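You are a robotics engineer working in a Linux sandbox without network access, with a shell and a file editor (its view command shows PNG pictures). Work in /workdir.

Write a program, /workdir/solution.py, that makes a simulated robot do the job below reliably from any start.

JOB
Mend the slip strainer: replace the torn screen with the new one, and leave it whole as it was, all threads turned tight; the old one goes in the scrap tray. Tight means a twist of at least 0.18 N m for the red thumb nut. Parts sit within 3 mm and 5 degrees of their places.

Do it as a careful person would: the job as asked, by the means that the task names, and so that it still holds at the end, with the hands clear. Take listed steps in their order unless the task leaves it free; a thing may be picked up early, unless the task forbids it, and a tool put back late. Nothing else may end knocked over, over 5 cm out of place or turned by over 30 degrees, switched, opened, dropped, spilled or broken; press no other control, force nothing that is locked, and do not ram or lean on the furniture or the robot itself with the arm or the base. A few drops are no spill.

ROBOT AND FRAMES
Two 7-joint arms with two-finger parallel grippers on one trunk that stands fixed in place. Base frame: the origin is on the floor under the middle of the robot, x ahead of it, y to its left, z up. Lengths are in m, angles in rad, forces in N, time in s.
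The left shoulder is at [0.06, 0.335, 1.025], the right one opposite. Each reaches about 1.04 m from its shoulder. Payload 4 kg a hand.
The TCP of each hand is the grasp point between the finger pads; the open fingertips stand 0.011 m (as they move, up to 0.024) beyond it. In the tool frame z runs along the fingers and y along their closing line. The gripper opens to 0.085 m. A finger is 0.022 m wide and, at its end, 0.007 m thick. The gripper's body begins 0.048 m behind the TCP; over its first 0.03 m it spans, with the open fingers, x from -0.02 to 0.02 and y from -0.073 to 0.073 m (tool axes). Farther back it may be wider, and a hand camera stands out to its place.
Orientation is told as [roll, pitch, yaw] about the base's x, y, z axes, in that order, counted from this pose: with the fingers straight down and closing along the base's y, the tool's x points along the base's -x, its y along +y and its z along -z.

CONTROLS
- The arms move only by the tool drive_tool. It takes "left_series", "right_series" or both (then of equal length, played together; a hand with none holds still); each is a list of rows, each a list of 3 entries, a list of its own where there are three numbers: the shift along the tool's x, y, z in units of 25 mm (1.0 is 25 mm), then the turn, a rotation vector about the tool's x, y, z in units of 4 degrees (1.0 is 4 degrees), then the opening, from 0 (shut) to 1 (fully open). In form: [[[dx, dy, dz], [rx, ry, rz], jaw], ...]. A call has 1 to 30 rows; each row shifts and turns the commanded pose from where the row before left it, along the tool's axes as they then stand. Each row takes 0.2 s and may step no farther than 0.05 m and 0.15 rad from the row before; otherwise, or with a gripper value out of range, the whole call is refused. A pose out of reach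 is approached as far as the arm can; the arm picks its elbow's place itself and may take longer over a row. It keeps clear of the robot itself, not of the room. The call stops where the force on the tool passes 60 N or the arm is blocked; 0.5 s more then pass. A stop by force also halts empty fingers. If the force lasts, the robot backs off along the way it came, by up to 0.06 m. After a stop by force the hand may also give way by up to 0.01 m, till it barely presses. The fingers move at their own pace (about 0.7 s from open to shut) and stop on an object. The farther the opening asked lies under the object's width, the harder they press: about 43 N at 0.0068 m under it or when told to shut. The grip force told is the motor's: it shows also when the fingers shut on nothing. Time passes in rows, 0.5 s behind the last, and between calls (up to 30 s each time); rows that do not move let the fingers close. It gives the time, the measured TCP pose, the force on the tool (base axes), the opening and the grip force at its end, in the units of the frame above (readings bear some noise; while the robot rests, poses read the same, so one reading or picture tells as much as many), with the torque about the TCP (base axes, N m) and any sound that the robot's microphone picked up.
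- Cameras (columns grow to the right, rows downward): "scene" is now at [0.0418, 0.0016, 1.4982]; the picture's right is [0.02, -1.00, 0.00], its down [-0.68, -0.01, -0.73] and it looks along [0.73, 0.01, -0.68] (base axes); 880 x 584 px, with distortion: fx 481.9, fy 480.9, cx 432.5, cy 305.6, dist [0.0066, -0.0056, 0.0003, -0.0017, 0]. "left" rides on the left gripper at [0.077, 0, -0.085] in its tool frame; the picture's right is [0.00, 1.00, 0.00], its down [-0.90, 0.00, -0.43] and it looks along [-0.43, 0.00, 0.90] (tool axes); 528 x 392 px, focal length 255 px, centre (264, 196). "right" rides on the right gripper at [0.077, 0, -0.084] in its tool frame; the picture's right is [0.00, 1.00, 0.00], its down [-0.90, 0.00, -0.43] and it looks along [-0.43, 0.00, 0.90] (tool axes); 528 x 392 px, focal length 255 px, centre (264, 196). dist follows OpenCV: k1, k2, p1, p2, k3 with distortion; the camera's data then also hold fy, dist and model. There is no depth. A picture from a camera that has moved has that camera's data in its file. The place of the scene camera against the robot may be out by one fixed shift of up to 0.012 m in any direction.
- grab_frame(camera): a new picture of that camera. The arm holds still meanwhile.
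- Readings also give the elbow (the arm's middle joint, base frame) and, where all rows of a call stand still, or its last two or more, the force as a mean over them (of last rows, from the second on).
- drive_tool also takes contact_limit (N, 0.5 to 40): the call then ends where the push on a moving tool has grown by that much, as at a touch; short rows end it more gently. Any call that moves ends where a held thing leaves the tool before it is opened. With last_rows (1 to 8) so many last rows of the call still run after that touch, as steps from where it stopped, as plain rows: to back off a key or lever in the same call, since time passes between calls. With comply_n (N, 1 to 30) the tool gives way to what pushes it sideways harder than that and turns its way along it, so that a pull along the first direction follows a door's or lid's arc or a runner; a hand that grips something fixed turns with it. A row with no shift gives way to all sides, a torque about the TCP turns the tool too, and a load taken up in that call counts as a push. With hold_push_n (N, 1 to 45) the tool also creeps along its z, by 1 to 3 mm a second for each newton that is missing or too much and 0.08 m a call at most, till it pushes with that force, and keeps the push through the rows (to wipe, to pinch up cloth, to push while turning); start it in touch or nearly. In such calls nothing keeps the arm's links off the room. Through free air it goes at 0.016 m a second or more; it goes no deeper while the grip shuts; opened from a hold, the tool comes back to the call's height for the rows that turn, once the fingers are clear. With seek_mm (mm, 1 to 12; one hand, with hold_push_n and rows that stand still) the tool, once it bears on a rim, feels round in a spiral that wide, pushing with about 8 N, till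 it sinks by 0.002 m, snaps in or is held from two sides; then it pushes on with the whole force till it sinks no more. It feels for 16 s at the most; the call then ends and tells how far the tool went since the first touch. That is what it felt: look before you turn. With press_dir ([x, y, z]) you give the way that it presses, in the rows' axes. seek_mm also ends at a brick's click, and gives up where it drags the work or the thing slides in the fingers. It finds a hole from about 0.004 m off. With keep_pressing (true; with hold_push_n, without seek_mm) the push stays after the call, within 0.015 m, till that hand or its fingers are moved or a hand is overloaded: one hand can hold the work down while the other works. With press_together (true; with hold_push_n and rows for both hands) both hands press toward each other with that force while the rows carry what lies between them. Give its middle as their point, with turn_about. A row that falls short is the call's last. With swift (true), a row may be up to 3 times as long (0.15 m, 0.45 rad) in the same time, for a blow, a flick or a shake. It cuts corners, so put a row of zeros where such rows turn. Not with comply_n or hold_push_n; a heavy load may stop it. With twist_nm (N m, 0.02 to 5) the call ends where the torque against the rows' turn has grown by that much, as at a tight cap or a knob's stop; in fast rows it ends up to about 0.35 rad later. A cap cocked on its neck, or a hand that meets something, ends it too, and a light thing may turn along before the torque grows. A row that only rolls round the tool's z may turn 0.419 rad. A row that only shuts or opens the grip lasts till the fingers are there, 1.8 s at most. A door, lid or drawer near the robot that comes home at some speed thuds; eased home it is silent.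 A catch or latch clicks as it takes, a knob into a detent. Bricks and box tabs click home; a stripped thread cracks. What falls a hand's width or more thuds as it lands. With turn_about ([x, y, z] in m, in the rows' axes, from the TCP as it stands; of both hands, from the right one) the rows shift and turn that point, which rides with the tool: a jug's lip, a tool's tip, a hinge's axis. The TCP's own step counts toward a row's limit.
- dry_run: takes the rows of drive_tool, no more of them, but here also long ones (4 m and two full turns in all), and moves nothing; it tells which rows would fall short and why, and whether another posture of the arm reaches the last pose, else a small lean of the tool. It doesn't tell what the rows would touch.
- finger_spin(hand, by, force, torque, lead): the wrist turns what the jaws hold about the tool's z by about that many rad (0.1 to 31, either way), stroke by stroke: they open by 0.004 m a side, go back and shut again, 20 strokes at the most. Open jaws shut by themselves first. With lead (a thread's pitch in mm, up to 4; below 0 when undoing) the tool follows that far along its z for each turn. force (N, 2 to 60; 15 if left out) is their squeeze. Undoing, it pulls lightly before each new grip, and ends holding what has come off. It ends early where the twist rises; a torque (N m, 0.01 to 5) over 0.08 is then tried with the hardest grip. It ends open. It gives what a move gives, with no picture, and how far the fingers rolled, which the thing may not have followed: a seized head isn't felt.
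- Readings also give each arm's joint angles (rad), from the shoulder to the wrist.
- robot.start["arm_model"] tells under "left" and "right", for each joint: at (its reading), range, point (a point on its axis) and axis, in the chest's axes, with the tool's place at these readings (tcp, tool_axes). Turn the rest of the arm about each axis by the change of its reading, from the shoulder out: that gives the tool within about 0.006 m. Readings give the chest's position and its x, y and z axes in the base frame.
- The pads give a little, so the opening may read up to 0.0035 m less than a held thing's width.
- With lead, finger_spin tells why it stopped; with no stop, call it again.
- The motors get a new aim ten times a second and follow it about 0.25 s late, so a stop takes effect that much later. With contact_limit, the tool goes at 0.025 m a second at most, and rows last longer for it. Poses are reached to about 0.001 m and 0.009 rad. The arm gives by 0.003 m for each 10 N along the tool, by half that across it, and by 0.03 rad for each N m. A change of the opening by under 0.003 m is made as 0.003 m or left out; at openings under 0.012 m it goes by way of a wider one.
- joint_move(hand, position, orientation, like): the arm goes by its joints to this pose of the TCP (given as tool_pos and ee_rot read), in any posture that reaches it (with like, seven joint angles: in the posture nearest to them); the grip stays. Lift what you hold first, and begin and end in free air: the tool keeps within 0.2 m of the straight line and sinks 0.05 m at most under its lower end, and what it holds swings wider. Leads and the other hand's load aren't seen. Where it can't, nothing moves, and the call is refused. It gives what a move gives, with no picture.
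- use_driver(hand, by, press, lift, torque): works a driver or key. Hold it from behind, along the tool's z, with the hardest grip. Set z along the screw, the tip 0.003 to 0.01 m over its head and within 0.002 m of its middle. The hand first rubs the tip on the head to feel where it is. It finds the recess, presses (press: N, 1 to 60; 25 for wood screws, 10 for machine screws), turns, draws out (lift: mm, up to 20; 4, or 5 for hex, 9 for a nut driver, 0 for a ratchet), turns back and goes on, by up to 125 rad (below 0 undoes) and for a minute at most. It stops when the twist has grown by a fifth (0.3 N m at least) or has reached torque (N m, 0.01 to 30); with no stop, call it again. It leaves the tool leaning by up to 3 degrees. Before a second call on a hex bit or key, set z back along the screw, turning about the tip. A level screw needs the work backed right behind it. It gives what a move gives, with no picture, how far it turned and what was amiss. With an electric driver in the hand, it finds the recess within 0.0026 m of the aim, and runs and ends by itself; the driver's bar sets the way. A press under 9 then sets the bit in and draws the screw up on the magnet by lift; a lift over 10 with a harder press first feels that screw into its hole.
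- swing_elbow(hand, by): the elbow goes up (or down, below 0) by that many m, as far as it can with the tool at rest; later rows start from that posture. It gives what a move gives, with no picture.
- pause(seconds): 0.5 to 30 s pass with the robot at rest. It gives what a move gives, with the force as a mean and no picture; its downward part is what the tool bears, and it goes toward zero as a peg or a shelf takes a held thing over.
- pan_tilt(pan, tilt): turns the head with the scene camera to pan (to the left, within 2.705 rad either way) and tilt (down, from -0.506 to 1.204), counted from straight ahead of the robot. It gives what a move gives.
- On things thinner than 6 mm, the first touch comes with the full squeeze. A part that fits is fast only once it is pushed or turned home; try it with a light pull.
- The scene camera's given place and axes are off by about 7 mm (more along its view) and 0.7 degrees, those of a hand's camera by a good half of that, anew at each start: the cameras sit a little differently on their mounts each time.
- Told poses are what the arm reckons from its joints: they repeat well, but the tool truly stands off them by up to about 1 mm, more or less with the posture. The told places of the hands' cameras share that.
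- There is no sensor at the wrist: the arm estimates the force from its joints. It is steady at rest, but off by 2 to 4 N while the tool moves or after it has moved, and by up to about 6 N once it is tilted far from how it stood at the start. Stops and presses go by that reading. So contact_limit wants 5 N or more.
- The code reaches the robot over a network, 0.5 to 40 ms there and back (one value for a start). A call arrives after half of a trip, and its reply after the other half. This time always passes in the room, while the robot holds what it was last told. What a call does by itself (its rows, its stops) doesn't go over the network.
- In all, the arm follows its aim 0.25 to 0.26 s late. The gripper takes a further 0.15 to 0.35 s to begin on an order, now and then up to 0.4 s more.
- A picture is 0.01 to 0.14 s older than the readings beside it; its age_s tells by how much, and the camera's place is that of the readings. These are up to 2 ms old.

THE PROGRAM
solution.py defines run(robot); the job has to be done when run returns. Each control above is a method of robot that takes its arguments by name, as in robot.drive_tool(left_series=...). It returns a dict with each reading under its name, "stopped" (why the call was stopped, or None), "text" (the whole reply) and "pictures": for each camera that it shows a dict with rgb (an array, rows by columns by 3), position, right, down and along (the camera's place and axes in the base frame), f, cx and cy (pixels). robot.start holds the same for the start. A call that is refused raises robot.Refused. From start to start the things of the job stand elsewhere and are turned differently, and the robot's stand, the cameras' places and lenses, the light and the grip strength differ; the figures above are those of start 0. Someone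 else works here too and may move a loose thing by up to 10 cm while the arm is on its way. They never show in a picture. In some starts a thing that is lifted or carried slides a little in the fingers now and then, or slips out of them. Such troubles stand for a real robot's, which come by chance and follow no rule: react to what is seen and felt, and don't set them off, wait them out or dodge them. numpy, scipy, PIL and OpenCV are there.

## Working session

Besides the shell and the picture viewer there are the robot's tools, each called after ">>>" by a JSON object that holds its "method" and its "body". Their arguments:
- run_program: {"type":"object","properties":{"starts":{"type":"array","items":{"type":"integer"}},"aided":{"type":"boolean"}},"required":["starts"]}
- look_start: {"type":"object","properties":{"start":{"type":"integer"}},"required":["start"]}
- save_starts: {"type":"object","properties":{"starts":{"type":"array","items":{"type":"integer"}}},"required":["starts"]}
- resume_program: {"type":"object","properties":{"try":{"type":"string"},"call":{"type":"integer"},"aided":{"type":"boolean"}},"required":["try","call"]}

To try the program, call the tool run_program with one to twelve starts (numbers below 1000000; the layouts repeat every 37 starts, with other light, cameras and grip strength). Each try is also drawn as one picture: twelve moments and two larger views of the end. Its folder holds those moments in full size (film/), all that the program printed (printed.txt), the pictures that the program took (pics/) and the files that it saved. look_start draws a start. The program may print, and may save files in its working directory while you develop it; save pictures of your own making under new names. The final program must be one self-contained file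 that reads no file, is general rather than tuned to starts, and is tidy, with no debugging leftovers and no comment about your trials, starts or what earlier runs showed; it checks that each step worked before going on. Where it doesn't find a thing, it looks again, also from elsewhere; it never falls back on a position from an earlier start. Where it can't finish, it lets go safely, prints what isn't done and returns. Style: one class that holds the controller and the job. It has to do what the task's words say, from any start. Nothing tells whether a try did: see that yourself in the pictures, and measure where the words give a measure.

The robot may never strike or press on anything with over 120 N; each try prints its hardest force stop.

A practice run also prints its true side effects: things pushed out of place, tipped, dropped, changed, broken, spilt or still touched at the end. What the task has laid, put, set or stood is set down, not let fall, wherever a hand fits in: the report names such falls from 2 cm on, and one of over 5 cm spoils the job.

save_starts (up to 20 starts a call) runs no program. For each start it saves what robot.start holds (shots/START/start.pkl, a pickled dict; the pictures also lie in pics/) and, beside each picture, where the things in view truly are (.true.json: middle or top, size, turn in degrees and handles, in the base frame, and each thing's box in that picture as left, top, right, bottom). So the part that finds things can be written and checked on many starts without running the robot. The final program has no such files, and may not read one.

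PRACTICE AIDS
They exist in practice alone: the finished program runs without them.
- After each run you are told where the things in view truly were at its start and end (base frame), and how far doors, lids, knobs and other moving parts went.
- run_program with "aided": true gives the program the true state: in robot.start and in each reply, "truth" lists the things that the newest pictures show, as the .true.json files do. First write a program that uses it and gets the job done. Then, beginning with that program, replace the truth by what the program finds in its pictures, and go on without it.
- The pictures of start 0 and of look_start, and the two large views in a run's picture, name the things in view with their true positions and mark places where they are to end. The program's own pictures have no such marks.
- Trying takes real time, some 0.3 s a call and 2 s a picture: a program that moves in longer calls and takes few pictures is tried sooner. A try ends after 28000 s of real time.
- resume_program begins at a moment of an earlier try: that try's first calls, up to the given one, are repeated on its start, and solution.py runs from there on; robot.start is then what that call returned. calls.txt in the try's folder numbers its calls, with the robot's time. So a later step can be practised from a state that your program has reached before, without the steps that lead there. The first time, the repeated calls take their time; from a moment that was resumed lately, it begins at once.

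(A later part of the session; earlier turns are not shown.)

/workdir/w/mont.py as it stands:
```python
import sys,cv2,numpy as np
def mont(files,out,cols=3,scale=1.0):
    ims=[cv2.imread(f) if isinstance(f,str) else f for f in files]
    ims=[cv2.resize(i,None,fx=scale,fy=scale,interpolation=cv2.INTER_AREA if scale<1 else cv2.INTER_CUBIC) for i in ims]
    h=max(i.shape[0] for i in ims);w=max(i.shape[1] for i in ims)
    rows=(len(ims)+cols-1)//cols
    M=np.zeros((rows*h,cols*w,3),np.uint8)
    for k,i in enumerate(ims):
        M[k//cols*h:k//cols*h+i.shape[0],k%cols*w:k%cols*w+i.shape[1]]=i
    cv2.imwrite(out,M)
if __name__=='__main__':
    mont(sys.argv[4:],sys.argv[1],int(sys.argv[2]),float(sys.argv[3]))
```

>>> {"method": "run_program", "body": {"starts": [1014,1015,1016,1017,1018,1019,1020,1021,1022,1023,1024,1025], "aided": true}}

```text
start 1014: the program ran to its end; ended at 1463 s after 438 calls; force stops 0; side effects: none; picture: runs/016_start1014/film.png
truly, at the start (base frame, m): strainer stand middle [0.62, 0.105, 0.811], turned -92.0 degrees; new screen middle [0.788, 0.207, 0.76], turned -144.0 degrees; brush bridge middle [0.62, 0.105, 0.853], turned -92.0 degrees; red thumb nut middle [0.622, 0.19, 0.876], turned -92.0 degrees; red thumb nut middle [0.617, 0.02, 0.876], turned -92.0 degrees; torn screen middle [0.62, 0.105, 0.827], turned -92.0 degrees; mend scrap top [0.7, -0.178, 0.744], turned -90.0 degrees; square rod middle [0.655, 0.374, 0.781], turned -90.0 degrees; square rod middle [0.655, 0.41, 0.781], turned -90.0 degrees; square rod middle [0.655, 0.446, 0.781], turned -90.0 degrees; rod block middle [0.655, 0.41, 0.752], turned -90.0 degrees; scrap tray middle [0.7, -0.178, 0.754], turned -90.0 degrees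; upturned bud vase middle [0.795, 0.41, 0.799], turned -90.0 degrees
truly, at the end (base frame, m): strainer stand middle [0.62, 0.105, 0.811], turned -92.0 degrees; new screen middle [0.621, 0.105, 0.827], turned -145.0 degrees; brush bridge middle [0.62, 0.105, 0.853], turned -92.0 degrees; red thumb nut middle [0.622, 0.19, 0.876], turned -25.0 degrees; red thumb nut middle [0.617, 0.02, 0.876], turned -7.0 degrees; torn screen middle [0.7, -0.178, 0.764], turned -75.0 degrees; mend scrap top [0.7, -0.178, 0.744], turned -90.0 degrees
The strainer is mended and the torn screen lies in the scrap tray.
calls 438 time 1463 cpu 77

start 1015: the program ran to its end; ended at 1428 s after 439 calls; force stops 0; side effects: none; picture: runs/016_start1015/film.png
truly, at the start (base frame, m): strainer stand middle [0.596, 0.223, 0.811], turned -85.0 degrees; new screen middle [0.767, 0.253, 0.76], turned 81.0 degrees; brush bridge middle [0.596, 0.223, 0.853], turned -85.0 degrees; red thumb nut middle [0.588, 0.308, 0.876], turned -85.0 degrees; red thumb nut middle [0.603, 0.138, 0.876], turned -85.0 degrees; torn screen middle [0.596, 0.223, 0.827], turned -85.0 degrees; mend scrap top [0.654, -0.051, 0.744], turned -145.0 degrees; square rod middle [0.605, 0.424, 0.781], turned -90.0 degrees; square rod middle [0.605, 0.46, 0.781], turned -90.0 degrees; square rod middle [0.605, 0.496, 0.781], turned -90.0 degrees; rod block middle [0.605, 0.46, 0.752], turned -90.0 degrees; scrap tray middle [0.654, -0.051, 0.754], turned -145.0 degrees; upturned bud vase middle [0.745, 0.46, 0.799], turned -90.0 degrees
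truly, at the end (base frame, m): strainer stand middle [0.594, 0.222, 0.811], turned -85.0 degrees; new screen middle [0.594, 0.221, 0.827], turned 102.0 degrees; brush bridge middle [0.594, 0.222, 0.853], turned -85.0 degrees; red thumb nut middle [0.587, 0.306, 0.876], turned 18.0 degrees; red thumb nut middle [0.601, 0.137, 0.876], turned 15.0 degrees; torn screen middle [0.654, -0.05, 0.764], turned -130.0 degrees; mend scrap top [0.654, -0.051, 0.744], turned -145.0 degrees; square rod middle [0.605, 0.46, 0.781], turned -90.0 degrees; square rod middle [0.605, 0.496, 0.781], turned -90.0 degrees; square rod middle [0.605, 0.424, 0.781], turned -90.0 degrees; rod block middle [0.605, 0.46, 0.752], turned -90.0 degrees
The strainer is mended and the torn screen lies in the scrap tray.
calls 439 time 1428 cpu 74

start 1016: the program ran to its end; ended at 1501 s after 442 calls; force stops 0; side effects: none; picture: runs/016_start1016/film.png
truly, at the start (base frame, m): strainer stand middle [0.666, 0.057, 0.811], turned -86.0 degrees; new screen middle [0.832, 0.039, 0.76], turned 113.0 degrees; brush bridge middle [0.666, 0.057, 0.853], turned -86.0 degrees; red thumb nut middle [0.66, 0.142, 0.876], turned -86.0 degrees; red thumb nut middle [0.672, -0.027, 0.876], turned -86.0 degrees; torn screen middle [0.666, 0.057, 0.827], turned -86.0 degrees; mend scrap top [0.688, -0.206, 0.744], turned 110.0 degrees; square rod middle [0.655, 0.274, 0.781], turned -90.0 degrees; square rod middle [0.655, 0.31, 0.781], turned -90.0 degrees; square rod middle [0.655, 0.346, 0.781], turned -90.0 degrees; rod block middle [0.655, 0.31, 0.752], turned -90.0 degrees; upturned bud vase middle [0.795, 0.31, 0.799], turned -90.0 degrees; bisque collar middle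 [0.795, 0.31, 0.755], turned -90.0 degrees
truly, at the end (base frame, m): strainer stand middle [0.666, 0.058, 0.811], turned -86.0 degrees; new screen middle [0.666, 0.057, 0.827], turned 104.0 degrees; brush bridge middle [0.666, 0.058, 0.853], turned -86.0 degrees; red thumb nut middle [0.66, 0.142, 0.876], turned 2.0 degrees; red thumb nut middle [0.672, -0.027, 0.876], turned -78.0 degrees; torn screen middle [0.688, -0.206, 0.764], turned -114.0 degrees; mend scrap top [0.688, -0.206, 0.744], turned 110.0 degrees
The strainer is mended and the torn screen lies in the scrap tray.
calls 442 time 1501 cpu 76

start 1017: the program ran to its end; ended at 1431 s after 436 calls; force stops 0; side effects: none; picture: runs/016_start1017/film.png
truly, at the start (base frame, m): strainer stand middle [0.644, 0.16, 0.811], turned -97.0 degrees; new screen middle [0.813, 0.135, 0.76], turned 173.0 degrees; brush bridge middle [0.644, 0.16, 0.853], turned -97.0 degrees; red thumb nut middle [0.654, 0.244, 0.876], turned -97.0 degrees; red thumb nut middle [0.634, 0.076, 0.876], turned -97.0 degrees; torn screen middle [0.644, 0.16, 0.827], turned -97.0 degrees; mend scrap top [0.7, -0.128, 0.744], turned -90.0 degrees; scrap tray middle [0.7, -0.128, 0.754], turned -90.0 degrees
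truly, at the end (base frame, m): strainer stand middle [0.644, 0.16, 0.811], turned -96.0 degrees; new screen middle [0.644, 0.16, 0.827], turned 162.0 degrees; brush bridge middle [0.644, 0.16, 0.853], turned -97.0 degrees; red thumb nut middle [0.653, 0.245, 0.876], turned -134.0 degrees; red thumb nut middle [0.634, 0.076, 0.876], turned 1.0 degrees; torn screen middle [0.699, -0.128, 0.764], turned -109.0 degrees; mend scrap top [0.7, -0.128, 0.744], turned -90.0 degrees
The strainer is mended and the torn screen lies in the scrap tray.
calls 436 time 1431 cpu 75

start 1018: the program ran to its end; ended at 1453 s after 416 calls; force stops 0; side effects: none; picture: runs/016_start1018/film.png
truly, at the start (base frame, m): strainer stand middle [0.652, 0.094, 0.811], turned -94.0 degrees; new screen middle [0.817, 0.024, 0.76], turned -26.0 degrees; brush bridge middle [0.652, 0.094, 0.853], turned -94.0 degrees; red thumb nut middle [0.658, 0.179, 0.876], turned -94.0 degrees; red thumb nut middle [0.647, 0.01, 0.876], turned -94.0 degrees; torn screen middle [0.652, 0.094, 0.827], turned -94.0 degrees; mend scrap top [0.718, -0.168, 0.744], turned 84.0 degrees; square rod middle [0.655, 0.274, 0.781], turned -90.0 degrees; square rod middle [0.655, 0.31, 0.781], turned -90.0 degrees; square rod middle [0.655, 0.346, 0.781], turned -90.0 degrees; rod block middle [0.655, 0.31, 0.752], turned -90.0 degrees; upturned bud vase middle [0.795, 0.31, 0.799], turned -90.0 degrees; bisque collar middle [0.795, 0.31, 0.755], turned -90.0 degrees
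truly, at the end (base frame, m): strainer stand middle [0.652, 0.094, 0.811], turned -94.0 degrees; new screen middle [0.652, 0.095, 0.827], turned -25.0 degrees; brush bridge middle [0.653, 0.094, 0.853], turned -94.0 degrees; red thumb nut middle [0.657, 0.179, 0.876], turned -72.0 degrees; red thumb nut middle [0.647, 0.01, 0.876], turned -52.0 degrees; torn screen middle [0.719, -0.169, 0.764], turned -99.0 degrees; mend scrap top [0.718, -0.168, 0.744], turned 84.0 degrees
The strainer is mended and the torn screen lies in the scrap tray.
calls 416 time 1453 cpu 79

start 1019: the program ran to its end; ended at 544 s after 301 calls; force stops 0; side effects: none; picture: runs/016_start1019/film.png
truly, at the start (base frame, m): strainer stand middle [0.67, 0.199, 0.811], turned -90.0 degrees; new screen middle [0.831, 0.092, 0.76], turned -92.0 degrees; brush bridge middle [0.67, 0.199, 0.853], turned -90.0 degrees; red thumb nut middle [0.67, 0.284, 0.876], turned -90.0 degrees; red thumb nut middle [0.671, 0.114, 0.876], turned -90.0 degrees; torn screen middle [0.67, 0.199, 0.827], turned -90.0 degrees; mend scrap top [0.642, -0.106, 0.744], turned -89.0 degrees; square rod middle [0.655, 0.374, 0.781], turned -90.0 degrees; square rod middle [0.655, 0.41, 0.781], turned -90.0 degrees; square rod middle [0.655, 0.446, 0.781], turned -90.0 degrees; scrap tray middle [0.642, -0.106, 0.754], turned -89.0 degrees; rod block middle [0.655, 0.41, 0.752], turned -90.0 degrees; upturned bud vase middle [0.795, 0.41, 0.799], turned -90.0 degrees
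truly, at the end (base frame, m): strainer stand middle [0.67, 0.199, 0.811], turned -90.0 degrees; new screen middle [0.831, 0.092, 0.76], turned -92.0 degrees; brush bridge middle [0.67, 0.199, 0.853], turned -90.0 degrees; red thumb nut middle [0.64, 0.314, 0.749], turned -32.0 degrees; red thumb nut middle [0.671, 0.114, 0.876], turned -90.0 degrees; torn screen middle [0.67, 0.199, 0.827], turned -90.0 degrees; mend scrap top [0.642, -0.106, 0.744], turned -89.0 degrees; square rod middle [0.655, 0.374, 0.781], turned -90.0 degrees; upturned bud vase middle [0.795, 0.41, 0.799], turned -90.0 degrees; square rod middle [0.655, 0.41, 0.781], turned -90.0 degrees; rod block middle [0.655, 0.41, 0.752], turned -90.0 degrees; square rod middle [0.655, 0.446, 0.781], turned -90.0 degrees; bisque collar middle [0.795, 0.41, 0.755], turned -90.0 degrees; scrap tray middle [0.642, -0.106, 0.754], turned -89.0 degrees; leaflet middle [1.024, 0.028, 0.873], turned -91.0 degrees
Trying again: the first thumb nut slipped out of the fingers.
Trying again: the left hand does not reach its goal.
Trying again: the left hand does not reach its goal.
Trying again: the left hand does not reach its goal.
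Trying again: the left hand does not reach its goal.
Trying again: the left hand does not reach its goal.
Trying again: the left hand does not reach its goal.
Trying again: the left hand does not reach its goal.
Trying again: the left hand does not reach its goal.
Trying again: the left hand does not reach its goal.
Trying again: the left hand does not reach its goal.
Trying again: the left hand does not reach its goal.
Trying again: the left hand does not reach its goal.
Trying again: the left hand does not reach its goal.
Trying again: the left hand does not reach its goal.
Trying again: the left hand does not reach its goal.
Trying again: the left hand does not reach its goal.
Trying again: the left hand does not reach its goal.
Trying again: the left hand does not reach its goal.
Trying again: the left hand does not reach its goal.
Trying again: the left hand does not reach its goal.
Trying again: the left hand does not reach its goal.
Trying again: the left hand does not reach its goal.
Trying again: the left hand does not reach its goal.
Trying again: the left hand does not reach its goal.
Trying again: the left hand does not reach its goal.
Trying again: the left hand does not reach its goal.
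Trying again: the left hand does not reach its goal.
Trying again: the left hand does not reach its goal.
Trying again: the left hand does not reach its goal.
Trying again: the left hand does not reach its goal.
Trying again: the left hand does not reach its goal.
Trying again: the left hand does not reach its goal.
Trying again: the left hand does not reach its goal.
Trying again: the left hand does not reach its goal.
Trying again: the left hand does not reach its goal.
Stopped: too many steps have failed. Not done: torn screen into the scrap tray; new screen into the strainer; brush bridge back on; first thumb nut tight; second thumb nut tight.
While withdrawing: the left hand does not reach its goal.
calls 301 time 544 cpu 35

start 1020: the program ran to its end; ended at 1477 s after 439 calls; force stops 0; side effects: none; picture: runs/016_start1020/film.png
truly, at the start (base frame, m): strainer stand middle [0.693, -0.015, 0.811], turned -95.0 degrees; new screen middle [0.717, 0.236, 0.76], turned 168.0 degrees; brush bridge middle [0.693, -0.015, 0.853], turned -95.0 degrees; red thumb nut middle [0.701, 0.07, 0.876], turned -95.0 degrees; red thumb nut middle [0.685, -0.1, 0.876], turned -95.0 degrees; torn screen middle [0.693, -0.015, 0.827], turned -95.0 degrees; mend scrap top [0.65, -0.228, 0.744], turned -90.0 degrees; square rod middle [0.605, 0.324, 0.781], turned -90.0 degrees; square rod middle [0.605, 0.36, 0.781], turned -90.0 degrees; scrap tray middle [0.65, -0.228, 0.754], turned -90.0 degrees; square rod middle [0.605, 0.396, 0.781], turned -90.0 degrees; rod block middle [0.605, 0.36, 0.752], turned -90.0 degrees
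truly, at the end (base frame, m): strainer stand middle [0.691, -0.014, 0.811], turned -95.0 degrees; new screen middle [0.691, -0.013, 0.827], turned 103.0 degrees; brush bridge middle [0.692, -0.013, 0.853], turned -95.0 degrees; red thumb nut middle [0.699, 0.071, 0.876], turned -158.0 degrees; red thumb nut middle [0.683, -0.099, 0.876], turned -89.0 degrees; torn screen middle [0.65, -0.227, 0.764], turned -61.0 degrees; mend scrap top [0.65, -0.228, 0.744], turned -90.0 degrees; square rod middle [0.605, 0.396, 0.781], turned -90.0 degrees; square rod middle [0.605, 0.36, 0.781], turned -90.0 degrees; square rod middle [0.605, 0.324, 0.781], turned -90.0 degrees
The strainer is mended and the torn screen lies in the scrap tray.
calls 439 time 1477 cpu 71

start 1021: the program ran to its end; ended at 1430 s after 425 calls; force stops 0; side effects: none; picture: runs/016_start1021/film.png
truly, at the start (base frame, m): strainer stand middle [0.591, 0.127, 0.811], turned -80.0 degrees; new screen middle [0.818, 0.257, 0.76], turned 94.0 degrees; brush bridge middle [0.591, 0.127, 0.853], turned -80.0 degrees; red thumb nut middle [0.576, 0.21, 0.876], turned -80.0 degrees; red thumb nut middle [0.605, 0.043, 0.876], turned -80.0 degrees; torn screen middle [0.591, 0.127, 0.827], turned -80.0 degrees; mend scrap top [0.673, -0.125, 0.744], turned -89.0 degrees; scrap tray middle [0.673, -0.125, 0.754], turned -89.0 degrees; square rod middle [0.605, 0.374, 0.781], turned -90.0 degrees; square rod middle [0.605, 0.41, 0.781], turned -90.0 degrees; square rod middle [0.605, 0.446, 0.781], turned -90.0 degrees
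truly, at the end (base frame, m): strainer stand middle [0.591, 0.126, 0.811], turned -80.0 degrees; new screen middle [0.591, 0.125, 0.827], turned 84.0 degrees; brush bridge middle [0.591, 0.126, 0.853], turned -80.0 degrees; red thumb nut middle [0.576, 0.21, 0.876], turned -110.0 degrees; red thumb nut middle [0.605, 0.043, 0.876], turned -55.0 degrees; torn screen middle [0.674, -0.124, 0.764], turned -119.0 degrees; mend scrap top [0.673, -0.125, 0.744], turned -89.0 degrees; square rod middle [0.605, 0.446, 0.781], turned -90.0 degrees; square rod middle [0.605, 0.41, 0.781], turned -90.0 degrees; square rod middle [0.605, 0.374, 0.781], turned -90.0 degrees; rod block middle [0.605, 0.41, 0.752], turned -90.0 degrees
The strainer is mended and the torn screen lies in the scrap tray.
calls 425 time 1430 cpu 74

start 1022: the program ran to its end; ended at 1499 s after 432 calls; force stops 0; side effects: none; picture: runs/016_start1022/film.png
truly, at the start (base frame, m): strainer stand middle [0.602, -0.04, 0.811], turned -87.0 degrees; new screen middle [0.794, 0.075, 0.76], turned 178.0 degrees; brush bridge middle [0.602, -0.04, 0.853], turned -87.0 degrees; red thumb nut middle [0.596, 0.045, 0.876], turned -87.0 degrees; red thumb nut middle [0.607, -0.125, 0.876], turned -87.0 degrees; torn screen middle [0.602, -0.04, 0.827], turned -87.0 degrees; mend scrap top [0.65, -0.278, 0.744], turned -90.0 degrees; scrap tray middle [0.65, -0.278, 0.754], turned -90.0 degrees; square rod middle [0.605, 0.274, 0.781], turned -90.0 degrees; square rod middle [0.605, 0.31, 0.781], turned -90.0 degrees; square rod middle [0.605, 0.346, 0.781], turned -90.0 degrees; rod block middle [0.605, 0.31, 0.752], turned -90.0 degrees
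truly, at the end (base frame, m): strainer stand middle [0.601, -0.04, 0.811], turned -87.0 degrees; new screen middle [0.602, -0.04, 0.827], turned 175.0 degrees; brush bridge middle [0.602, -0.04, 0.853], turned -87.0 degrees; red thumb nut middle [0.596, 0.045, 0.876], turned 166.0 degrees; red thumb nut middle [0.606, -0.125, 0.876], turned 140.0 degrees; torn screen middle [0.651, -0.276, 0.764], turned -91.0 degrees; mend scrap top [0.65, -0.278, 0.744], turned -90.0 degrees; square rod middle [0.605, 0.346, 0.781], turned -90.0 degrees
The strainer is mended and the torn screen lies in the scrap tray.
calls 432 time 1499 cpu 75

start 1023: the program ran to its end; ended at 1492 s after 443 calls; force stops 0; side effects: none; picture: runs/016_start1023/film.png
truly, at the start (base frame, m): strainer stand middle [0.635, 0.076, 0.811], turned -86.0 degrees; new screen middle [0.809, 0.143, 0.76], turned 135.0 degrees; brush bridge middle [0.635, 0.076, 0.853], turned -86.0 degrees; red thumb nut middle [0.629, 0.16, 0.876], turned -86.0 degrees; red thumb nut middle [0.64, -0.009, 0.876], turned -86.0 degrees; torn screen middle [0.635, 0.076, 0.827], turned -86.0 degrees; mend scrap top [0.7, -0.178, 0.744], turned -90.0 degrees; square rod middle [0.655, 0.374, 0.781], turned -90.0 degrees; square rod middle [0.655, 0.41, 0.781], turned -90.0 degrees; square rod middle [0.655, 0.446, 0.781], turned -90.0 degrees; rod block middle [0.655, 0.41, 0.752], turned -90.0 degrees; upturned bud vase middle [0.795, 0.41, 0.799], turned -90.0 degrees
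truly, at the end (base frame, m): strainer stand middle [0.634, 0.076, 0.811], turned -86.0 degrees; new screen middle [0.635, 0.075, 0.827], turned 121.0 degrees; brush bridge middle [0.634, 0.076, 0.853], turned -86.0 degrees; red thumb nut middle [0.628, 0.16, 0.876], turned -127.0 degrees; red thumb nut middle [0.639, -0.009, 0.876], turned 106.0 degrees; torn screen middle [0.706, -0.183, 0.764], turned -134.0 degrees; mend scrap top [0.7, -0.178, 0.744], turned -90.0 degrees
The strainer is mended and the torn screen lies in the scrap tray.
calls 443 time 1492 cpu 74

start 1024: the program ran to its end; ended at 1454 s after 419 calls; force stops 0; side effects: none; picture: runs/016_start1024/film.png
truly, at the start (base frame, m): strainer stand middle [0.664, 0.077, 0.811], turned -96.0 degrees; new screen middle [0.845, 0.093, 0.76], turned -22.0 degrees; brush bridge middle [0.664, 0.077, 0.853], turned -96.0 degrees; red thumb nut middle [0.672, 0.162, 0.876], turned -96.0 degrees; red thumb nut middle [0.656, -0.008, 0.876], turned -96.0 degrees; torn screen middle [0.664, 0.077, 0.827], turned -96.0 degrees; mend scrap top [0.716, -0.17, 0.744], turned 51.0 degrees; square rod middle [0.655, 0.324, 0.781], turned -90.0 degrees; square rod middle [0.655, 0.36, 0.781], turned -90.0 degrees; square rod middle [0.655, 0.396, 0.781], turned -90.0 degrees; rod block middle [0.655, 0.36, 0.752], turned -90.0 degrees; upturned bud vase middle [0.795, 0.36, 0.799], turned -90.0 degrees; scrap tray middle [0.716, -0.17, 0.754], turned 51.0 degrees; bisque collar middle [0.795, 0.36, 0.755], turned -90.0 degrees
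truly, at the end (base frame, m): strainer stand middle [0.664, 0.077, 0.811], turned -96.0 degrees; new screen middle [0.665, 0.076, 0.827], turned -35.0 degrees; brush bridge middle [0.664, 0.077, 0.853], turned -96.0 degrees; red thumb nut middle [0.672, 0.162, 0.876], turned -173.0 degrees; red thumb nut middle [0.655, -0.007, 0.876], turned -68.0 degrees; torn screen middle [0.716, -0.17, 0.764], turned -119.0 degrees; mend scrap top [0.716, -0.17, 0.744], turned 51.0 degrees
The strainer is mended and the torn screen lies in the scrap tray.
calls 419 time 1454 cpu 75

start 1025: the program ran to its end; ended at 1411 s after 420 calls; force stops 0; side effects: none; picture: runs/016_start1025/film.png
truly, at the start (base frame, m): strainer stand middle [0.644, 0.122, 0.811], turned -87.0 degrees; new screen middle [0.761, 0.334, 0.76], turned -94.0 degrees; brush bridge middle [0.644, 0.122, 0.853], turned -87.0 degrees; red thumb nut middle [0.64, 0.206, 0.876], turned -87.0 degrees; red thumb nut middle [0.648, 0.037, 0.876], turned -87.0 degrees; torn screen middle [0.644, 0.122, 0.827], turned -87.0 degrees; mend scrap top [0.65, -0.128, 0.744], turned -90.0 degrees; scrap tray middle [0.65, -0.128, 0.754], turned -90.0 degrees
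truly, at the end (base frame, m): strainer stand middle [0.644, 0.121, 0.811], turned -87.0 degrees; new screen middle [0.643, 0.122, 0.827], turned -106.0 degrees; brush bridge middle [0.644, 0.121, 0.853], turned -87.0 degrees; red thumb nut middle [0.639, 0.206, 0.876], turned -46.0 degrees; red thumb nut middle [0.648, 0.036, 0.876], turned -32.0 degrees; torn screen middle [0.657, -0.132, 0.764], turned -165.0 degrees; mend scrap top [0.65, -0.128, 0.744], turned -90.0 degrees; square rod middle [0.605, 0.46, 0.781], turned -90.0 degrees; square rod middle [0.605, 0.496, 0.781], turned -90.0 degrees; square rod middle [0.605, 0.424, 0.781], turned -90.0 degrees; rod block middle [0.605, 0.46, 0.752], turned -90.0 degrees
The strainer is mended and the torn screen lies in the scrap tray.
calls 420 time 1411 cpu 72
```

```bash
cd /workdir; grep -n "slipped" runs/016_start1019/log.txt | head -3; awk 'NR>=45 && NR<=125' runs/016_start1019/log.txt | cut -c1-220
```

```text
100:      !! set_down InterruptedError the first thumb nut slipped out of the fingers
101:    !! place InterruptedError the first thumb nut slipped out of the fingers
102:  !! advance InterruptedError the first thumb nut slipped out of the fingers
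  . fit scrap tray n4 seen 0.84 agr 0.99 
  . fit new screen n4 seen 0.68 agr 0.99 
= survey strainer stand [0.6698 0.1994 0.7400 y-90 l0.0] ERR [-0.2, 0.4, -0.0] yaw 0.2 tilt 0 | new screen [0.8288 0.0917 0.7600 y0 l0.0] ERR [-2.2, -0.3, 0.0] yaw -0.0 tilt 0 | scrap tray [0.6390 -0.1041 0.7400 y1 l0.0]
> advance first thumb nut table
  > straddle first thumb nut
    > park
      #26 drive_ r12  t 78 [0.5857 0.1167 1.0999] [-0.   -0.24  0.27] F [2. 1. 1.] w 0.0851 j7 2.64  
      #27 drive_ r28  t 84 [ 0.3315 -0.4704  1.0987] [ 0.  -0.  -1.2] F [0. 2. 2.] w 0.0851 j7 2.42  
    #28 drive_ l18  t 88 [0.6698 0.2849 1.1004] [0.   0.   2.76] F [-1. -0. -0.] w 0.0453 j7 0.15  
    #29 drive_ l14  t 91 [0.6689 0.2857 0.9233] [ 0.   -0.    2.76] F [ 0. -1.  1.] w 0.0453 j7 -0.05  
    #30 look left (pic 9)
    = track_stand True [0.6700 0.1992 0.7400 y-90 l0.0] ERR [0.0, 0.2, -0.0] yaw 0.0 tilt 0 (0.0s)
    . fit first thumb nut n6 seen 0.88 agr 0.99 
    #31 drive_ l3  t 93 [0.67   0.2843 0.9236] [ 0.   -0.    2.76] F [-0. -0.  1.] w 0.0453 j7 -0.05  
    #32 drive_ l6 {'contact_limit': 8} t 94 [0.6705 0.2841 0.8941] [ 0.   -0.    2.75] F [-0.  0.  2.] w 0.0453 j7 -0.07  
    #33 drive_ l3  t 95 [0.6694 0.2842 0.8942] [ 0.   -0.    2.76] F [-1. -0.  1.] w 0.0453 j7 -0.08  
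    #34 drive_ l3  t 97 [0.6702 0.284  0.894 ] [ 0.   -0.    2.76] F [-0. -1.  0.] w 0.0453 j7 -0.08  
    #35 look left (pic 10)
    = track_stand True [0.6710 0.1987 0.7400 y-89 l0.0] ERR [1.0, -0.3, -0.0] yaw 0.7 tilt 0 (0.0s)
    . fit first thumb nut n6 seen 0.91 agr 0.99 
    #36 drive_ l3  t 98 [0.6698 0.2843 0.8937] [-0.    0.01  2.75] F [-0.  0.  0.] w 0.0453 j7 -0.08  
    #37 drive_ l3  t 99 [0.6699 0.2833 0.8943] [ 0.   -0.    2.76] F [ 1. -0. -0.] w 0.0453 j7 -0.08  
    #38 drive_ l3  t 100 [0.6699 0.2833 0.8944] [ 0.   -0.    2.76] F [ 1. -0. -0.] w 0.0453 j7 -0.08  
  = straddle None [0.6699 0.2837 0.8743 y-90 l0.0] ERR [-0.1, -0.3, -1.7] yaw 0.2 tilt 0 (0.5s)
  #39 finger l {'by': -31, 'force': 30, 'torque': 0.6, 'lead': -1.25} t 178 [0.6706 0.2838 0.8973] [-0.01 -0.   -0.74] F [ 0.  0. -1.] w 0.0449 j7 -2.85  fingers rolled: -15.359; strokes: 6
  > straddle first thumb nut
    #40 drive_ l25  t 184 [0.6708 0.2838 0.8953] [0.   0.   2.76] F [-1. -1. -1.] w 0.0449 j7 -0.25  
    #41 look left (pic 11)
    = track_stand True [0.6712 0.1986 0.7400 y-89 l0.0] ERR [1.2, -0.4, -0.0] yaw 0.9 tilt 0 (0.0s)
    . fit first thumb nut n6 seen 0.82 agr 0.95 
    #42 drive_ l3  t 185 [0.67   0.2834 0.8953] [-0.    0.    2.76] F [ 0. -1. -0.] w 0.0449 j7 -0.25  
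    #43 drive_ l3  t 186 [0.6699 0.2834 0.8952] [-0.    0.    2.76] F [ 0. -1. -0.] w 0.0449 j7 -0.25  
  = straddle None [0.6699 0.2838 0.8774 y-112 l0.0] ERR [-0.1, -0.2, -1.6] yaw -0.6 tilt 0 (0.2s)
  #44 finger l {'by': -31, 'force': 30, 'torque': 0.6, 'lead': -1.25} t 264 [0.6708 0.2835 0.8988] [-0.   -0.   -0.73] F [-1.  0. -0.] w 0.0416 j7 -2.90  fingers rolled: -15.359; strokes: 6
  > straddle first thumb nut
    #45 drive_ l25  t 270 [0.6708 0.2838 0.8961] [0.   0.   2.76] F [ 1. -0.  1.] w 0.0449 j7 -0.26  
    #46 look left (pic 12)
    = track_stand True [0.6713 0.1982 0.7400 y-89 l0.0] ERR [1.3, -0.8, -0.0] yaw 0.9 tilt 0 (0.0s)
    . fit first thumb nut n6 seen 0.86 agr 0.98 
    #47 drive_ l3  t 271 [0.67   0.2837 0.8965] [0.   0.   2.76] F [-0. -0.  1.] w 0.0449 j7 -0.26  
    #48 drive_ l3  t 272 [0.67   0.2828 0.8982] [ 0.   -0.    2.75] F [-1.  0. -0.] w 0.0449 j7 -0.25  
    #49 drive_ l3  t 273 [0.67   0.2838 0.8982] [-0.01  0.    2.76] F [-0. -1.  1.] w 0.0449 j7 -0.26  
  = straddle None [0.6701 0.2837 0.8802 y-85 l0.0] ERR [0.1, -0.3, -1.8] yaw -0.5 tilt 0 (0.2s)
  #50 finger l {'by': -31, 'force': 30, 'torque': 0.6, 'lead': -1.25} t 315 [0.67   0.284  0.9042] [-0.    0.   -0.91] F [-1.  0. -2.] w 0.0299 j7 -2.73 it has come off its thread and is still held fingers rolled: -8.901
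  #51 drive_ l5  t 317 [0.6699 0.2839 0.904 ] [-0.    0.   -0.91] F [-1.  0. -2.] w 0.0299 j7 -2.73  
  > place first thumb nut table
    #52 drive_ l6  t 319 [0.6701 0.2836 0.9223] [-0.    0.   -0.91] F [ 1. -1. -2.] w 0.0299 j7 -2.72  
    #53 look left (pic 13)
    . fit first thumb nut n1 seen 0.58 agr 0.99 
    . fit first thumb nut n5 seen 0.62 agr 0.99 
    = watch_load [0.6706 0.2828 0.9048 y-71 l0.3] ERR [0.6, -1.2, -2.2] yaw 0.2 tilt 1 hold [-0.001  -0.0001  0.0175] (0.2s)
    = plan brush bridge table left lean 0.45 [0.8700 0.2700 0.7960 y15 l0.0] (0.4s)
    = choose_goal table [0.5800 0.3700 0.7480 y180 l0.0] (0.7s)
    > set_down first thumb nut table
      #54 drive_ l18  t 324 [0.5803 0.3704 0.9228] [-0.    0.   -2.81] F [ 1. -2.  1.] w 0.0000 j7 -0.99 stopped in row 18 (left hand): the held thing left the tool; the commanded pose is now the measured one heard: thud
      !! set_down InterruptedError the first thumb nut slipped out of the fingers
    !! place InterruptedError the first thumb nut slipped out of the fingers
  !! advance InterruptedError the first thumb nut slipped out of the fingers
> find first thumb nut
  > examine first thumb nut
    #55 drive_ l8  t 326 [0.58   0.3702 1.0103] [-0.    0.   -2.81] F [ 0. -0. -1.] w 0.0000 j7 -0.91  
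    #56 drive_ l12  t 329 [0.5858 0.4285 1.0098] [ 0.   -0.1  -1.67] F [-1. -0.  2.] w 0.0851 j7 -1.76  
    #57 look left (pic 14)
    #58 drive_ l25  t 334 [0.5925 0.3138 1.0091] [ 0.   -0.11  1.81] F [ 1. -0.  1.] w 0.0851 j7 0.63  
    #59 look left (pic 15)
    #60 drive_ l3  t 336 [0.5924 0.3136 1.0127] [ 0.   -0.11  1.81] F [ 0. -1.  1.] w 0.0851 j7 0.63  
    #61 drive_ l14  t 339 [0.5324 0.367  1.0124] [ 0.    0.35 -3.08] F [-0. -0.  0.] w 0.0851 j7 -0.76  
    #62 look left (pic 16)
    = track_stand True [0.6705 0.1985 0.7400 y-89 l0.0] ERR [0.5, -0.5, -0.0] yaw 0.6 tilt 0 (0.0s)
    . fit first thumb nut n14 seen 0.96 agr 1.00 
    . fit first thumb nut n9 seen 0.95 agr 1.00 
    . fit first thumb nut n4 seen 0.86 agr 1.00 
  = examine first thumb nut True [0.6403 0.3139 0.7480 y-31 l0.0] ERR [0.3, -0.1, -1.0] yaw 0.6 tilt 10 (2.5s)
  > examine first thumb nut
    #63 drive_ l13  t 344 [0.6407 0.3109 1.0124] [-0.   -0.1  -1.78] F [-1. -0.  1.] w 0.0851 j7 -1.70  
    #64 drive_ l9  t 347 [0.6392 0.3113 0.9081] [ 0.   -0.1  -1.78] F [-0. -1.  1.] w 0.0851 j7 -1.77  
    #65 look left (pic 17)
    #66 drive_ l25  t 352 [0.6402 0.3164 0.9071] [ 0.  -0.1  1.7] F [-1. -2. -0.] w 0.0851 j7 0.76  
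    #67 drive_ l3  t 354 [0.6397 0.3169 0.8949] [-0.  -0.1  1.7] F [ 0. -1. -1.] w 0.0851 j7 0.74  
    #68 look left (pic 18)
    #69 drive_ l14  t 357 [0.5943 0.3156 0.8952] [0.   0.35 3.1 ] F [-0. -0.  2.] w 0.0851 j7 -0.94  
```

```bash
cd /workdir; cat w/ik.py; cat w/rv.py; ls runs/016_start1019; head -c 1500 runs/016_start1019/calls.txt
```

```text
import sys,pickle; sys.path.insert(0,'/workdir/w')
from main import *
S=pickle.load(open('/workdir/shots/0/start.pkl','rb'))
def fk(hand,q):
    m=S['arm_model'][hand]; T=np.eye(4); P=[];A=[]
    for k in range(7):
        a=np.array(m['axis'][k]); p=np.array(m['point'][k])+[0,0,1.025]
        P.append(apply(T,p)); A.append(T[:3,:3]@a)
        R=np.eye(4); R[:3,:3]=Rotation.from_rotvec(a*(q[k]-m['at'][k])).as_matrix(); R[:3,3]=p-R[:3,:3]@p; T=T@R
    E=np.eye(4); E[:3,:3]=np.array(m['tool_axes']).T; E[:3,3]=np.array(m['tcp'])+[0,0,1.025]
    return T@E,np.array(P),np.array(A)
if __name__=='__main__':
    np.set_printoptions(suppress=True,precision=3)
    m=S['arm_model']['left']; print(np.array(m['range']).T); T,P,A=fk('left',m['at']); print(T,P,A,sep='\n')
import sys,pickle,cv2,numpy as np
sys.path.insert(0,'w')
import main as M
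from main import *
from mont import mont
np.set_printoptions(suppress=True,precision=4,linewidth=200)
def load(d):
    L=pickle.load(open('runs/'+d+'/log.pkl','rb'))
    return L
def job(e):
    j=StrainerRepair(Record(start=e['state'])); j.hand=e['hand']; j.hold=e['hold']
    for p in j.parts:
        p.pose=e['poses'][p.name]
        if p.name==e['load']: j.load=p
    return j
def view(e,j=None):
    j=j or job(e); pic=dict(e['pic']); pic['rgb']=cv2.imdecode(pic['rgb'],1)
    return masked(make_view(pic,e['mount']),[apply(j.tool(),s) for s in finger_solids(j.width())] if e['cam'] in SIDES else ())
def tpose(e,part):
    name={'first thumb nut':'red thumb','second thumb nut':'red thumb','scrap tray':'mend scrap'}.get(part.name,part.name)
    off={'brush bridge':-0.015,'strainer stand':0.071,'scrap tray':0.004}.get(part.name,0)
    ts=[t for t in e['truth'] or [] if t['name'].startswith(name)]
    if not ts: return None
    t=min(ts,key=lambda t:np.linalg.norm(np.array(t.get('centre',t.get('top')))-part.pose[:3,3]))
    return frame(np.array(t.get('centre',t.get('top')))-off*UP,np.radians(t['yaw']))
def draw(v,items,s=2,base=None):
    im=cv2.resize(np.ascontiguousarray((v.image if base is None else base)[...,::-1]).astype(np.uint8),None,fx=s,fy=s,interpolation=cv2.INTER_CUBIC)
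    for part,pose in items:
        if pose is None: continue
        for line in part.features:
            pts,nr=outline(v,pose,line)
            if not len(pts): continue
            px=project(v,apply(pose,pts)); off,w=find_edges(v,px,nr,line.colour,2); hit=w*(abs(off)<1.3); cl=sample(v.clear,px)
            for p,h,c in zip(px,hit,cl):
                cv2.circle(im,(int((p[0]+.5)*s),int((p[1]+.5)*s)),1,(0,255,255) if h>.5 else (255,0,255) if c>.5 else (255,0,0),-1)
    return im
calls.txt
film
film.png
log.pkl
log.txt
map.pkl
pics
printed.txt
solution.py
1 1.4 s drive_tool
2 4.3 s drive_tool
3 5.5 s drive_tool
4 9.6 s drive_tool
5 10.7 s pan_tilt
6 10.7 s grab_frame
7 16.3 s drive_tool
8 22.0 s drive_tool
9 22.1 s grab_frame
10 26.1 s drive_tool
11 26.1 s grab_frame
12 28.7 s drive_tool
13 28.8 s grab_frame
14 31.8 s drive_tool
15 31.8 s grab_frame
16 41.6 s drive_tool
17 46.1 s drive_tool
18 52.2 s drive_tool
19 52.3 s grab_frame
20 56.3 s drive_tool
21 56.3 s grab_frame
22 59.0 s drive_tool
23 59.0 s grab_frame
24 62.0 s drive_tool
25 62.0 s grab_frame
26 77.5 s drive_tool
27 83.7 s drive_tool
28 87.9 s drive_tool
29 91.2 s drive_tool
30 91.2 s grab_frame
31 92.6 s drive_tool
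32 94.3 s drive_tool
33 95.4 s drive_tool
34 96.6 s drive_tool
35 96.6 s grab_frame
36 97.9 s drive_tool
37 99.1 s drive_tool
38 100.2 s drive_tool
39 178.3 s finger_spin
40 183.9 s drive_tool
41 183.9 s grab_frame
42 185.2 s drive_tool
43 186.3 s drive_tool
44 264.1 s finger_spin
45 269.7 s drive_tool
46 269.7 s grab_frame
47 271.0 s drive_tool
48 272.1 s drive_tool
49 273.3 s drive_tool
50 315.4 s finger_spin
51 317.0 s drive_tool
52 318.7 s drive_tool
53 318.7 s grab_frame
54 323.6 s drive_tool
55 325.8 s drive_tool
56 328.7 s drive_tool
57 328.8 s grab_frame
58 334.4 s drive_tool
59 334.4 s grab_frame
60 335.6 s drive_tool
61 339.0 s drive_tool
62 339.0 s grab_frame
63 344.4 s drive_tool
64 346.8 s drive_tool
65 346.8 s grab_frame
66 352.4 s drive_tool
67 353.6 s drive_tool
68 353.6 s grab_frame
69 357.0 s drive_tool
70 358.8 s drive_tool
71 358.8 
```

```bash
cd /workdir; awk 'NR>=125 && NR<=190' runs/016_start1019/log.txt | cut -c1-260; python3 w/ik.py
```

```text
    #69 drive_ l14  t 357 [0.5943 0.3156 0.8952] [0.   0.35 3.1 ] F [-0. -0.  2.] w 0.0851 j7 -0.94  
    #70 drive_ l6  t 359 [0.5954 0.3158 0.8357] [0.   0.35 3.11] F [1. 0. 1.] w 0.0851 j7 -1.08  
    #71 look left (pic 19)
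    = track_stand True [0.6706 0.1984 0.7400 y-90 l0.0] ERR [0.6, -0.6, -0.0] yaw 0.4 tilt 0 (0.0s)
    . fit first thumb nut n15 seen 0.94 agr 1.00 
    . fit first thumb nut n9 seen 0.95 agr 1.00 
    . fit first thumb nut n4 seen 0.88 agr 1.00 
  = examine first thumb nut True [0.6404 0.3142 0.7480 y-31 l0.0] ERR [0.4, 0.2, -1.0] yaw 1.1 tilt 10 (2.4s)
> advance second thumb nut table
  > straddle second thumb nut
    #72 drive_ l8  t 363 [0.5949 0.3155 0.9244] [0.   0.35 3.11] F [-1. -1. -2.] w 0.0851 j7 -0.89  
    #73 drive_ l11  t 366 [0.6676 0.1215 0.9233] [-0.    0.02  2.52] F [-2. -1.  0.] w 0.0453 j7 -0.19  
    #74 drive_ l3  t 366 [0.6677 0.1217 0.9229] [-0.    0.02  2.52] F [-2.  0. -1.] w 0.0453 j7 -0.19  
    #75 drive_ l3  t 367 [0.6677 0.1218 0.9232] [-0.    0.02  2.52] F [-2.  0. -1.] w 0.0453 j7 -0.19  
    #76 drive_ l3  t 368 [0.6677 0.1218 0.923 ] [-0.    0.02  2.52] F [-2.  0. -1.] w 0.0453 j7 -0.19  
    !! straddle InterruptedError the left hand does not reach its goal
  !! advance InterruptedError the left hand does not reach its goal
> find second thumb nut
  > examine second thumb nut
    #77 drive_ l8  t 369 [0.6682 0.1239 0.9301] [-0.    0.02  2.52] F [-1.  0.  1.] w 0.0453 j7 -0.18  
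    #78 drive_ l8  t 369 [0.6683 0.1242 0.938 ] [0.   0.02 2.53] F [-0. -0. -1.] w 0.0453 j7 -0.17  
    #79 drive_ l7  t 370 [0.6692 0.1254 0.9424] [0.   0.02 2.53] F [-0.  0. -0.] w 0.0453 j7 -0.17  
    #80 drive_ l7  t 371 [0.6689 0.1276 0.9495] [0.   0.02 2.53] F [-1. -1. -0.] w 0.0453 j7 -0.16  
    !! examine InterruptedError the left hand does not reach its goal
  !! find InterruptedError the left hand does not reach its goal
> find second thumb nut
  > examine second thumb nut
    #81 drive_ l7  t 372 [0.67   0.1288 0.9559] [-0.    0.03  2.54] F [-0. -1.  1.] w 0.0453 j7 -0.17  
    #82 drive_ l6  t 372 [0.6703 0.1307 0.9624] [0.   0.03 2.55] F [ 1.  0. -1.] w 0.0453 j7 -0.16  
    #83 drive_ l6  t 373 [0.6703 0.1313 0.9675] [0.   0.03 2.55] F [-1. -1. -2.] w 0.0453 j7 -0.15  
    #84 drive_ l5  t 374 [0.6704 0.1322 0.9712] [0.   0.04 2.55] F [-1. -1. -0.] w 0.0453 j7 -0.15  
    !! examine InterruptedError the left hand does not reach its goal
  !! find InterruptedError the left hand does not reach its goal
> find second thumb nut
  > examine second thumb nut
    #85 drive_ l5  t 375 [0.6713 0.1343 0.9779] [0.01 0.04 2.56] F [-1.  0. -2.] w 0.0453 j7 -0.15  
    #86 drive_ l5  t 375 [0.6712 0.1352 0.9817] [0.01 0.04 2.56] F [-1. -1. -2.] w 0.0453 j7 -0.14  
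    #87 drive_ l4  t 376 [0.6713 0.1357 0.9848] [0.01 0.04 2.57] F [-1. -0. -2.] w 0.0453 j7 -0.14  
    #88 drive_ l4  t 377 [0.6713 0.1363 0.9883] [0.01 0.04 2.57] F [-1. -0. -2.] w 0.0453 j7 -0.14  
    !! examine InterruptedError the left hand does not reach its goal
  !! find InterruptedError the left hand does not reach its goal
> find second thumb nut
  > examine second thumb nut
    #89 drive_ l4  t 378 [0.6717 0.1369 0.993 ] [0.01 0.04 2.57] F [-0.  0. -1.] w 0.0453 j7 -0.13  
    #90 drive_ l4  t 378 [0.6713 0.1378 0.9969] [0.01 0.05 2.57] F [-1. -2. -1.] w 0.0453 j7 -0.14  
    #91 drive_ l3  t 379 [0.6715 0.1389 0.9986] [0.01 0.05 2.57] F [-1. -1. -0.] w 0.0453 j7 -0.13  
    #92 drive_ l3  t 380 [0.6715 0.1387 1.0003] [0.01 0.04 2.57] F [-1. -2. -1.] w 0.0453 j7 -0.14  
    !! examine InterruptedError the left hand does not reach its goal
  !! find InterruptedError the left hand does not reach its goal
> find second thumb nut
  > examine second thumb nut
    #93 drive_ l3  t 380 [0.6715 0.1393 1.004 ] [0.01 0.05 2.57] F [ 0. -0. -1.] w 0.0453 j7 -0.13  
    #94 drive_ l3  t 381 [0.6713 0.1402 1.0076] [0.01 0.06 2.58] F [-1.  0. -2.] w 0.0453 j7 -0.14  
    #95 drive_ l15  t 382 [0.672  0.1425 1.0072] [0.02 0.06 2.65] F [ 0. -1. -1.] w 0.0851 j7 -0.21  
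    #96 drive_ l15  t 385 [0.6794 0.163  1.0078] [ 0.04 -0.   -2.96] F [ 0. -0. -1.] w 0.0851 j7 -0.78  
    #97 drive_ l10  t 386 [0.6803 0.1662 1.0075] [ 0.04 -0.01 -2.85] F [-0. -0. -1.] w 0.0851 j7 -0.89  
    #98 drive_ l9  t 387 [0.6808 0.1689 1.0078] [ 0.04 -0.02 -2.74] F [ 1. -2.  0.] w 0.0851 j7 -0.99  
    !! examine InterruptedError the left hand does not reach its goal
  !! find InterruptedError the left hand does not reach its goal
> find second thumb nut
  > examine second thumb nut
    #99 drive_ l8  t 388 [0.6822 0.1707 1.0081] [ 0.04 -0.04 -2.61] F [-0. -1. -0.] w 0.0851 j7 -1.10  
    #100 drive_ l7  t 389 [0.682  0.172  1.0081] [ 0.04 -0.05 -2.51] F [-1. -0. -0.] w 0.0851 j7 -1.20  
    #101 drive_ l6  t 390 [0.6825 0.1728 1.0075] [ 0.03 -0.07 -2.39] F [-0. -1.  0.] w 0.0851 j7 -1.30  
    #102 drive_ l5  t 390 [0.682  0.1727 1.0078] [ 0.03 -0.07 -2.29] F [-1. -1.  0.] w 0.0851 j7 -1.41  
    !! examine InterruptedError the left hand does not reach its goal
[[-3.054 -2.199 -3.054  0.035 -3.054 -2.042 -3.054]
 [ 3.054  2.199  3.054  2.531  3.054  2.042  3.054]]
[[-1.     0.001  0.001  0.43 ]
 [ 0.001  1.     0.001  0.161]
 [-0.001  0.001 -1.     1.064]
 [ 0.     0.     0.     1.   ]]
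[[0.06  0.33  0.897]
 [0.06  0.335 1.025]
 [0.12  0.342 1.227]
 [0.176 0.337 1.429]
 [0.343 0.218 1.393]
 [0.43  0.16  1.373]
 [0.43  0.16  1.206]]
[[ 0.     0.    -1.   ]
 [-0.002  1.     0.   ]
 [ 0.283  0.001  0.959]
 [ 0.522  0.839 -0.155]
 [ 0.82  -0.543 -0.181]
 [ 0.553  0.833  0.002]
 [ 0.001  0.001 -1.   ]]
```

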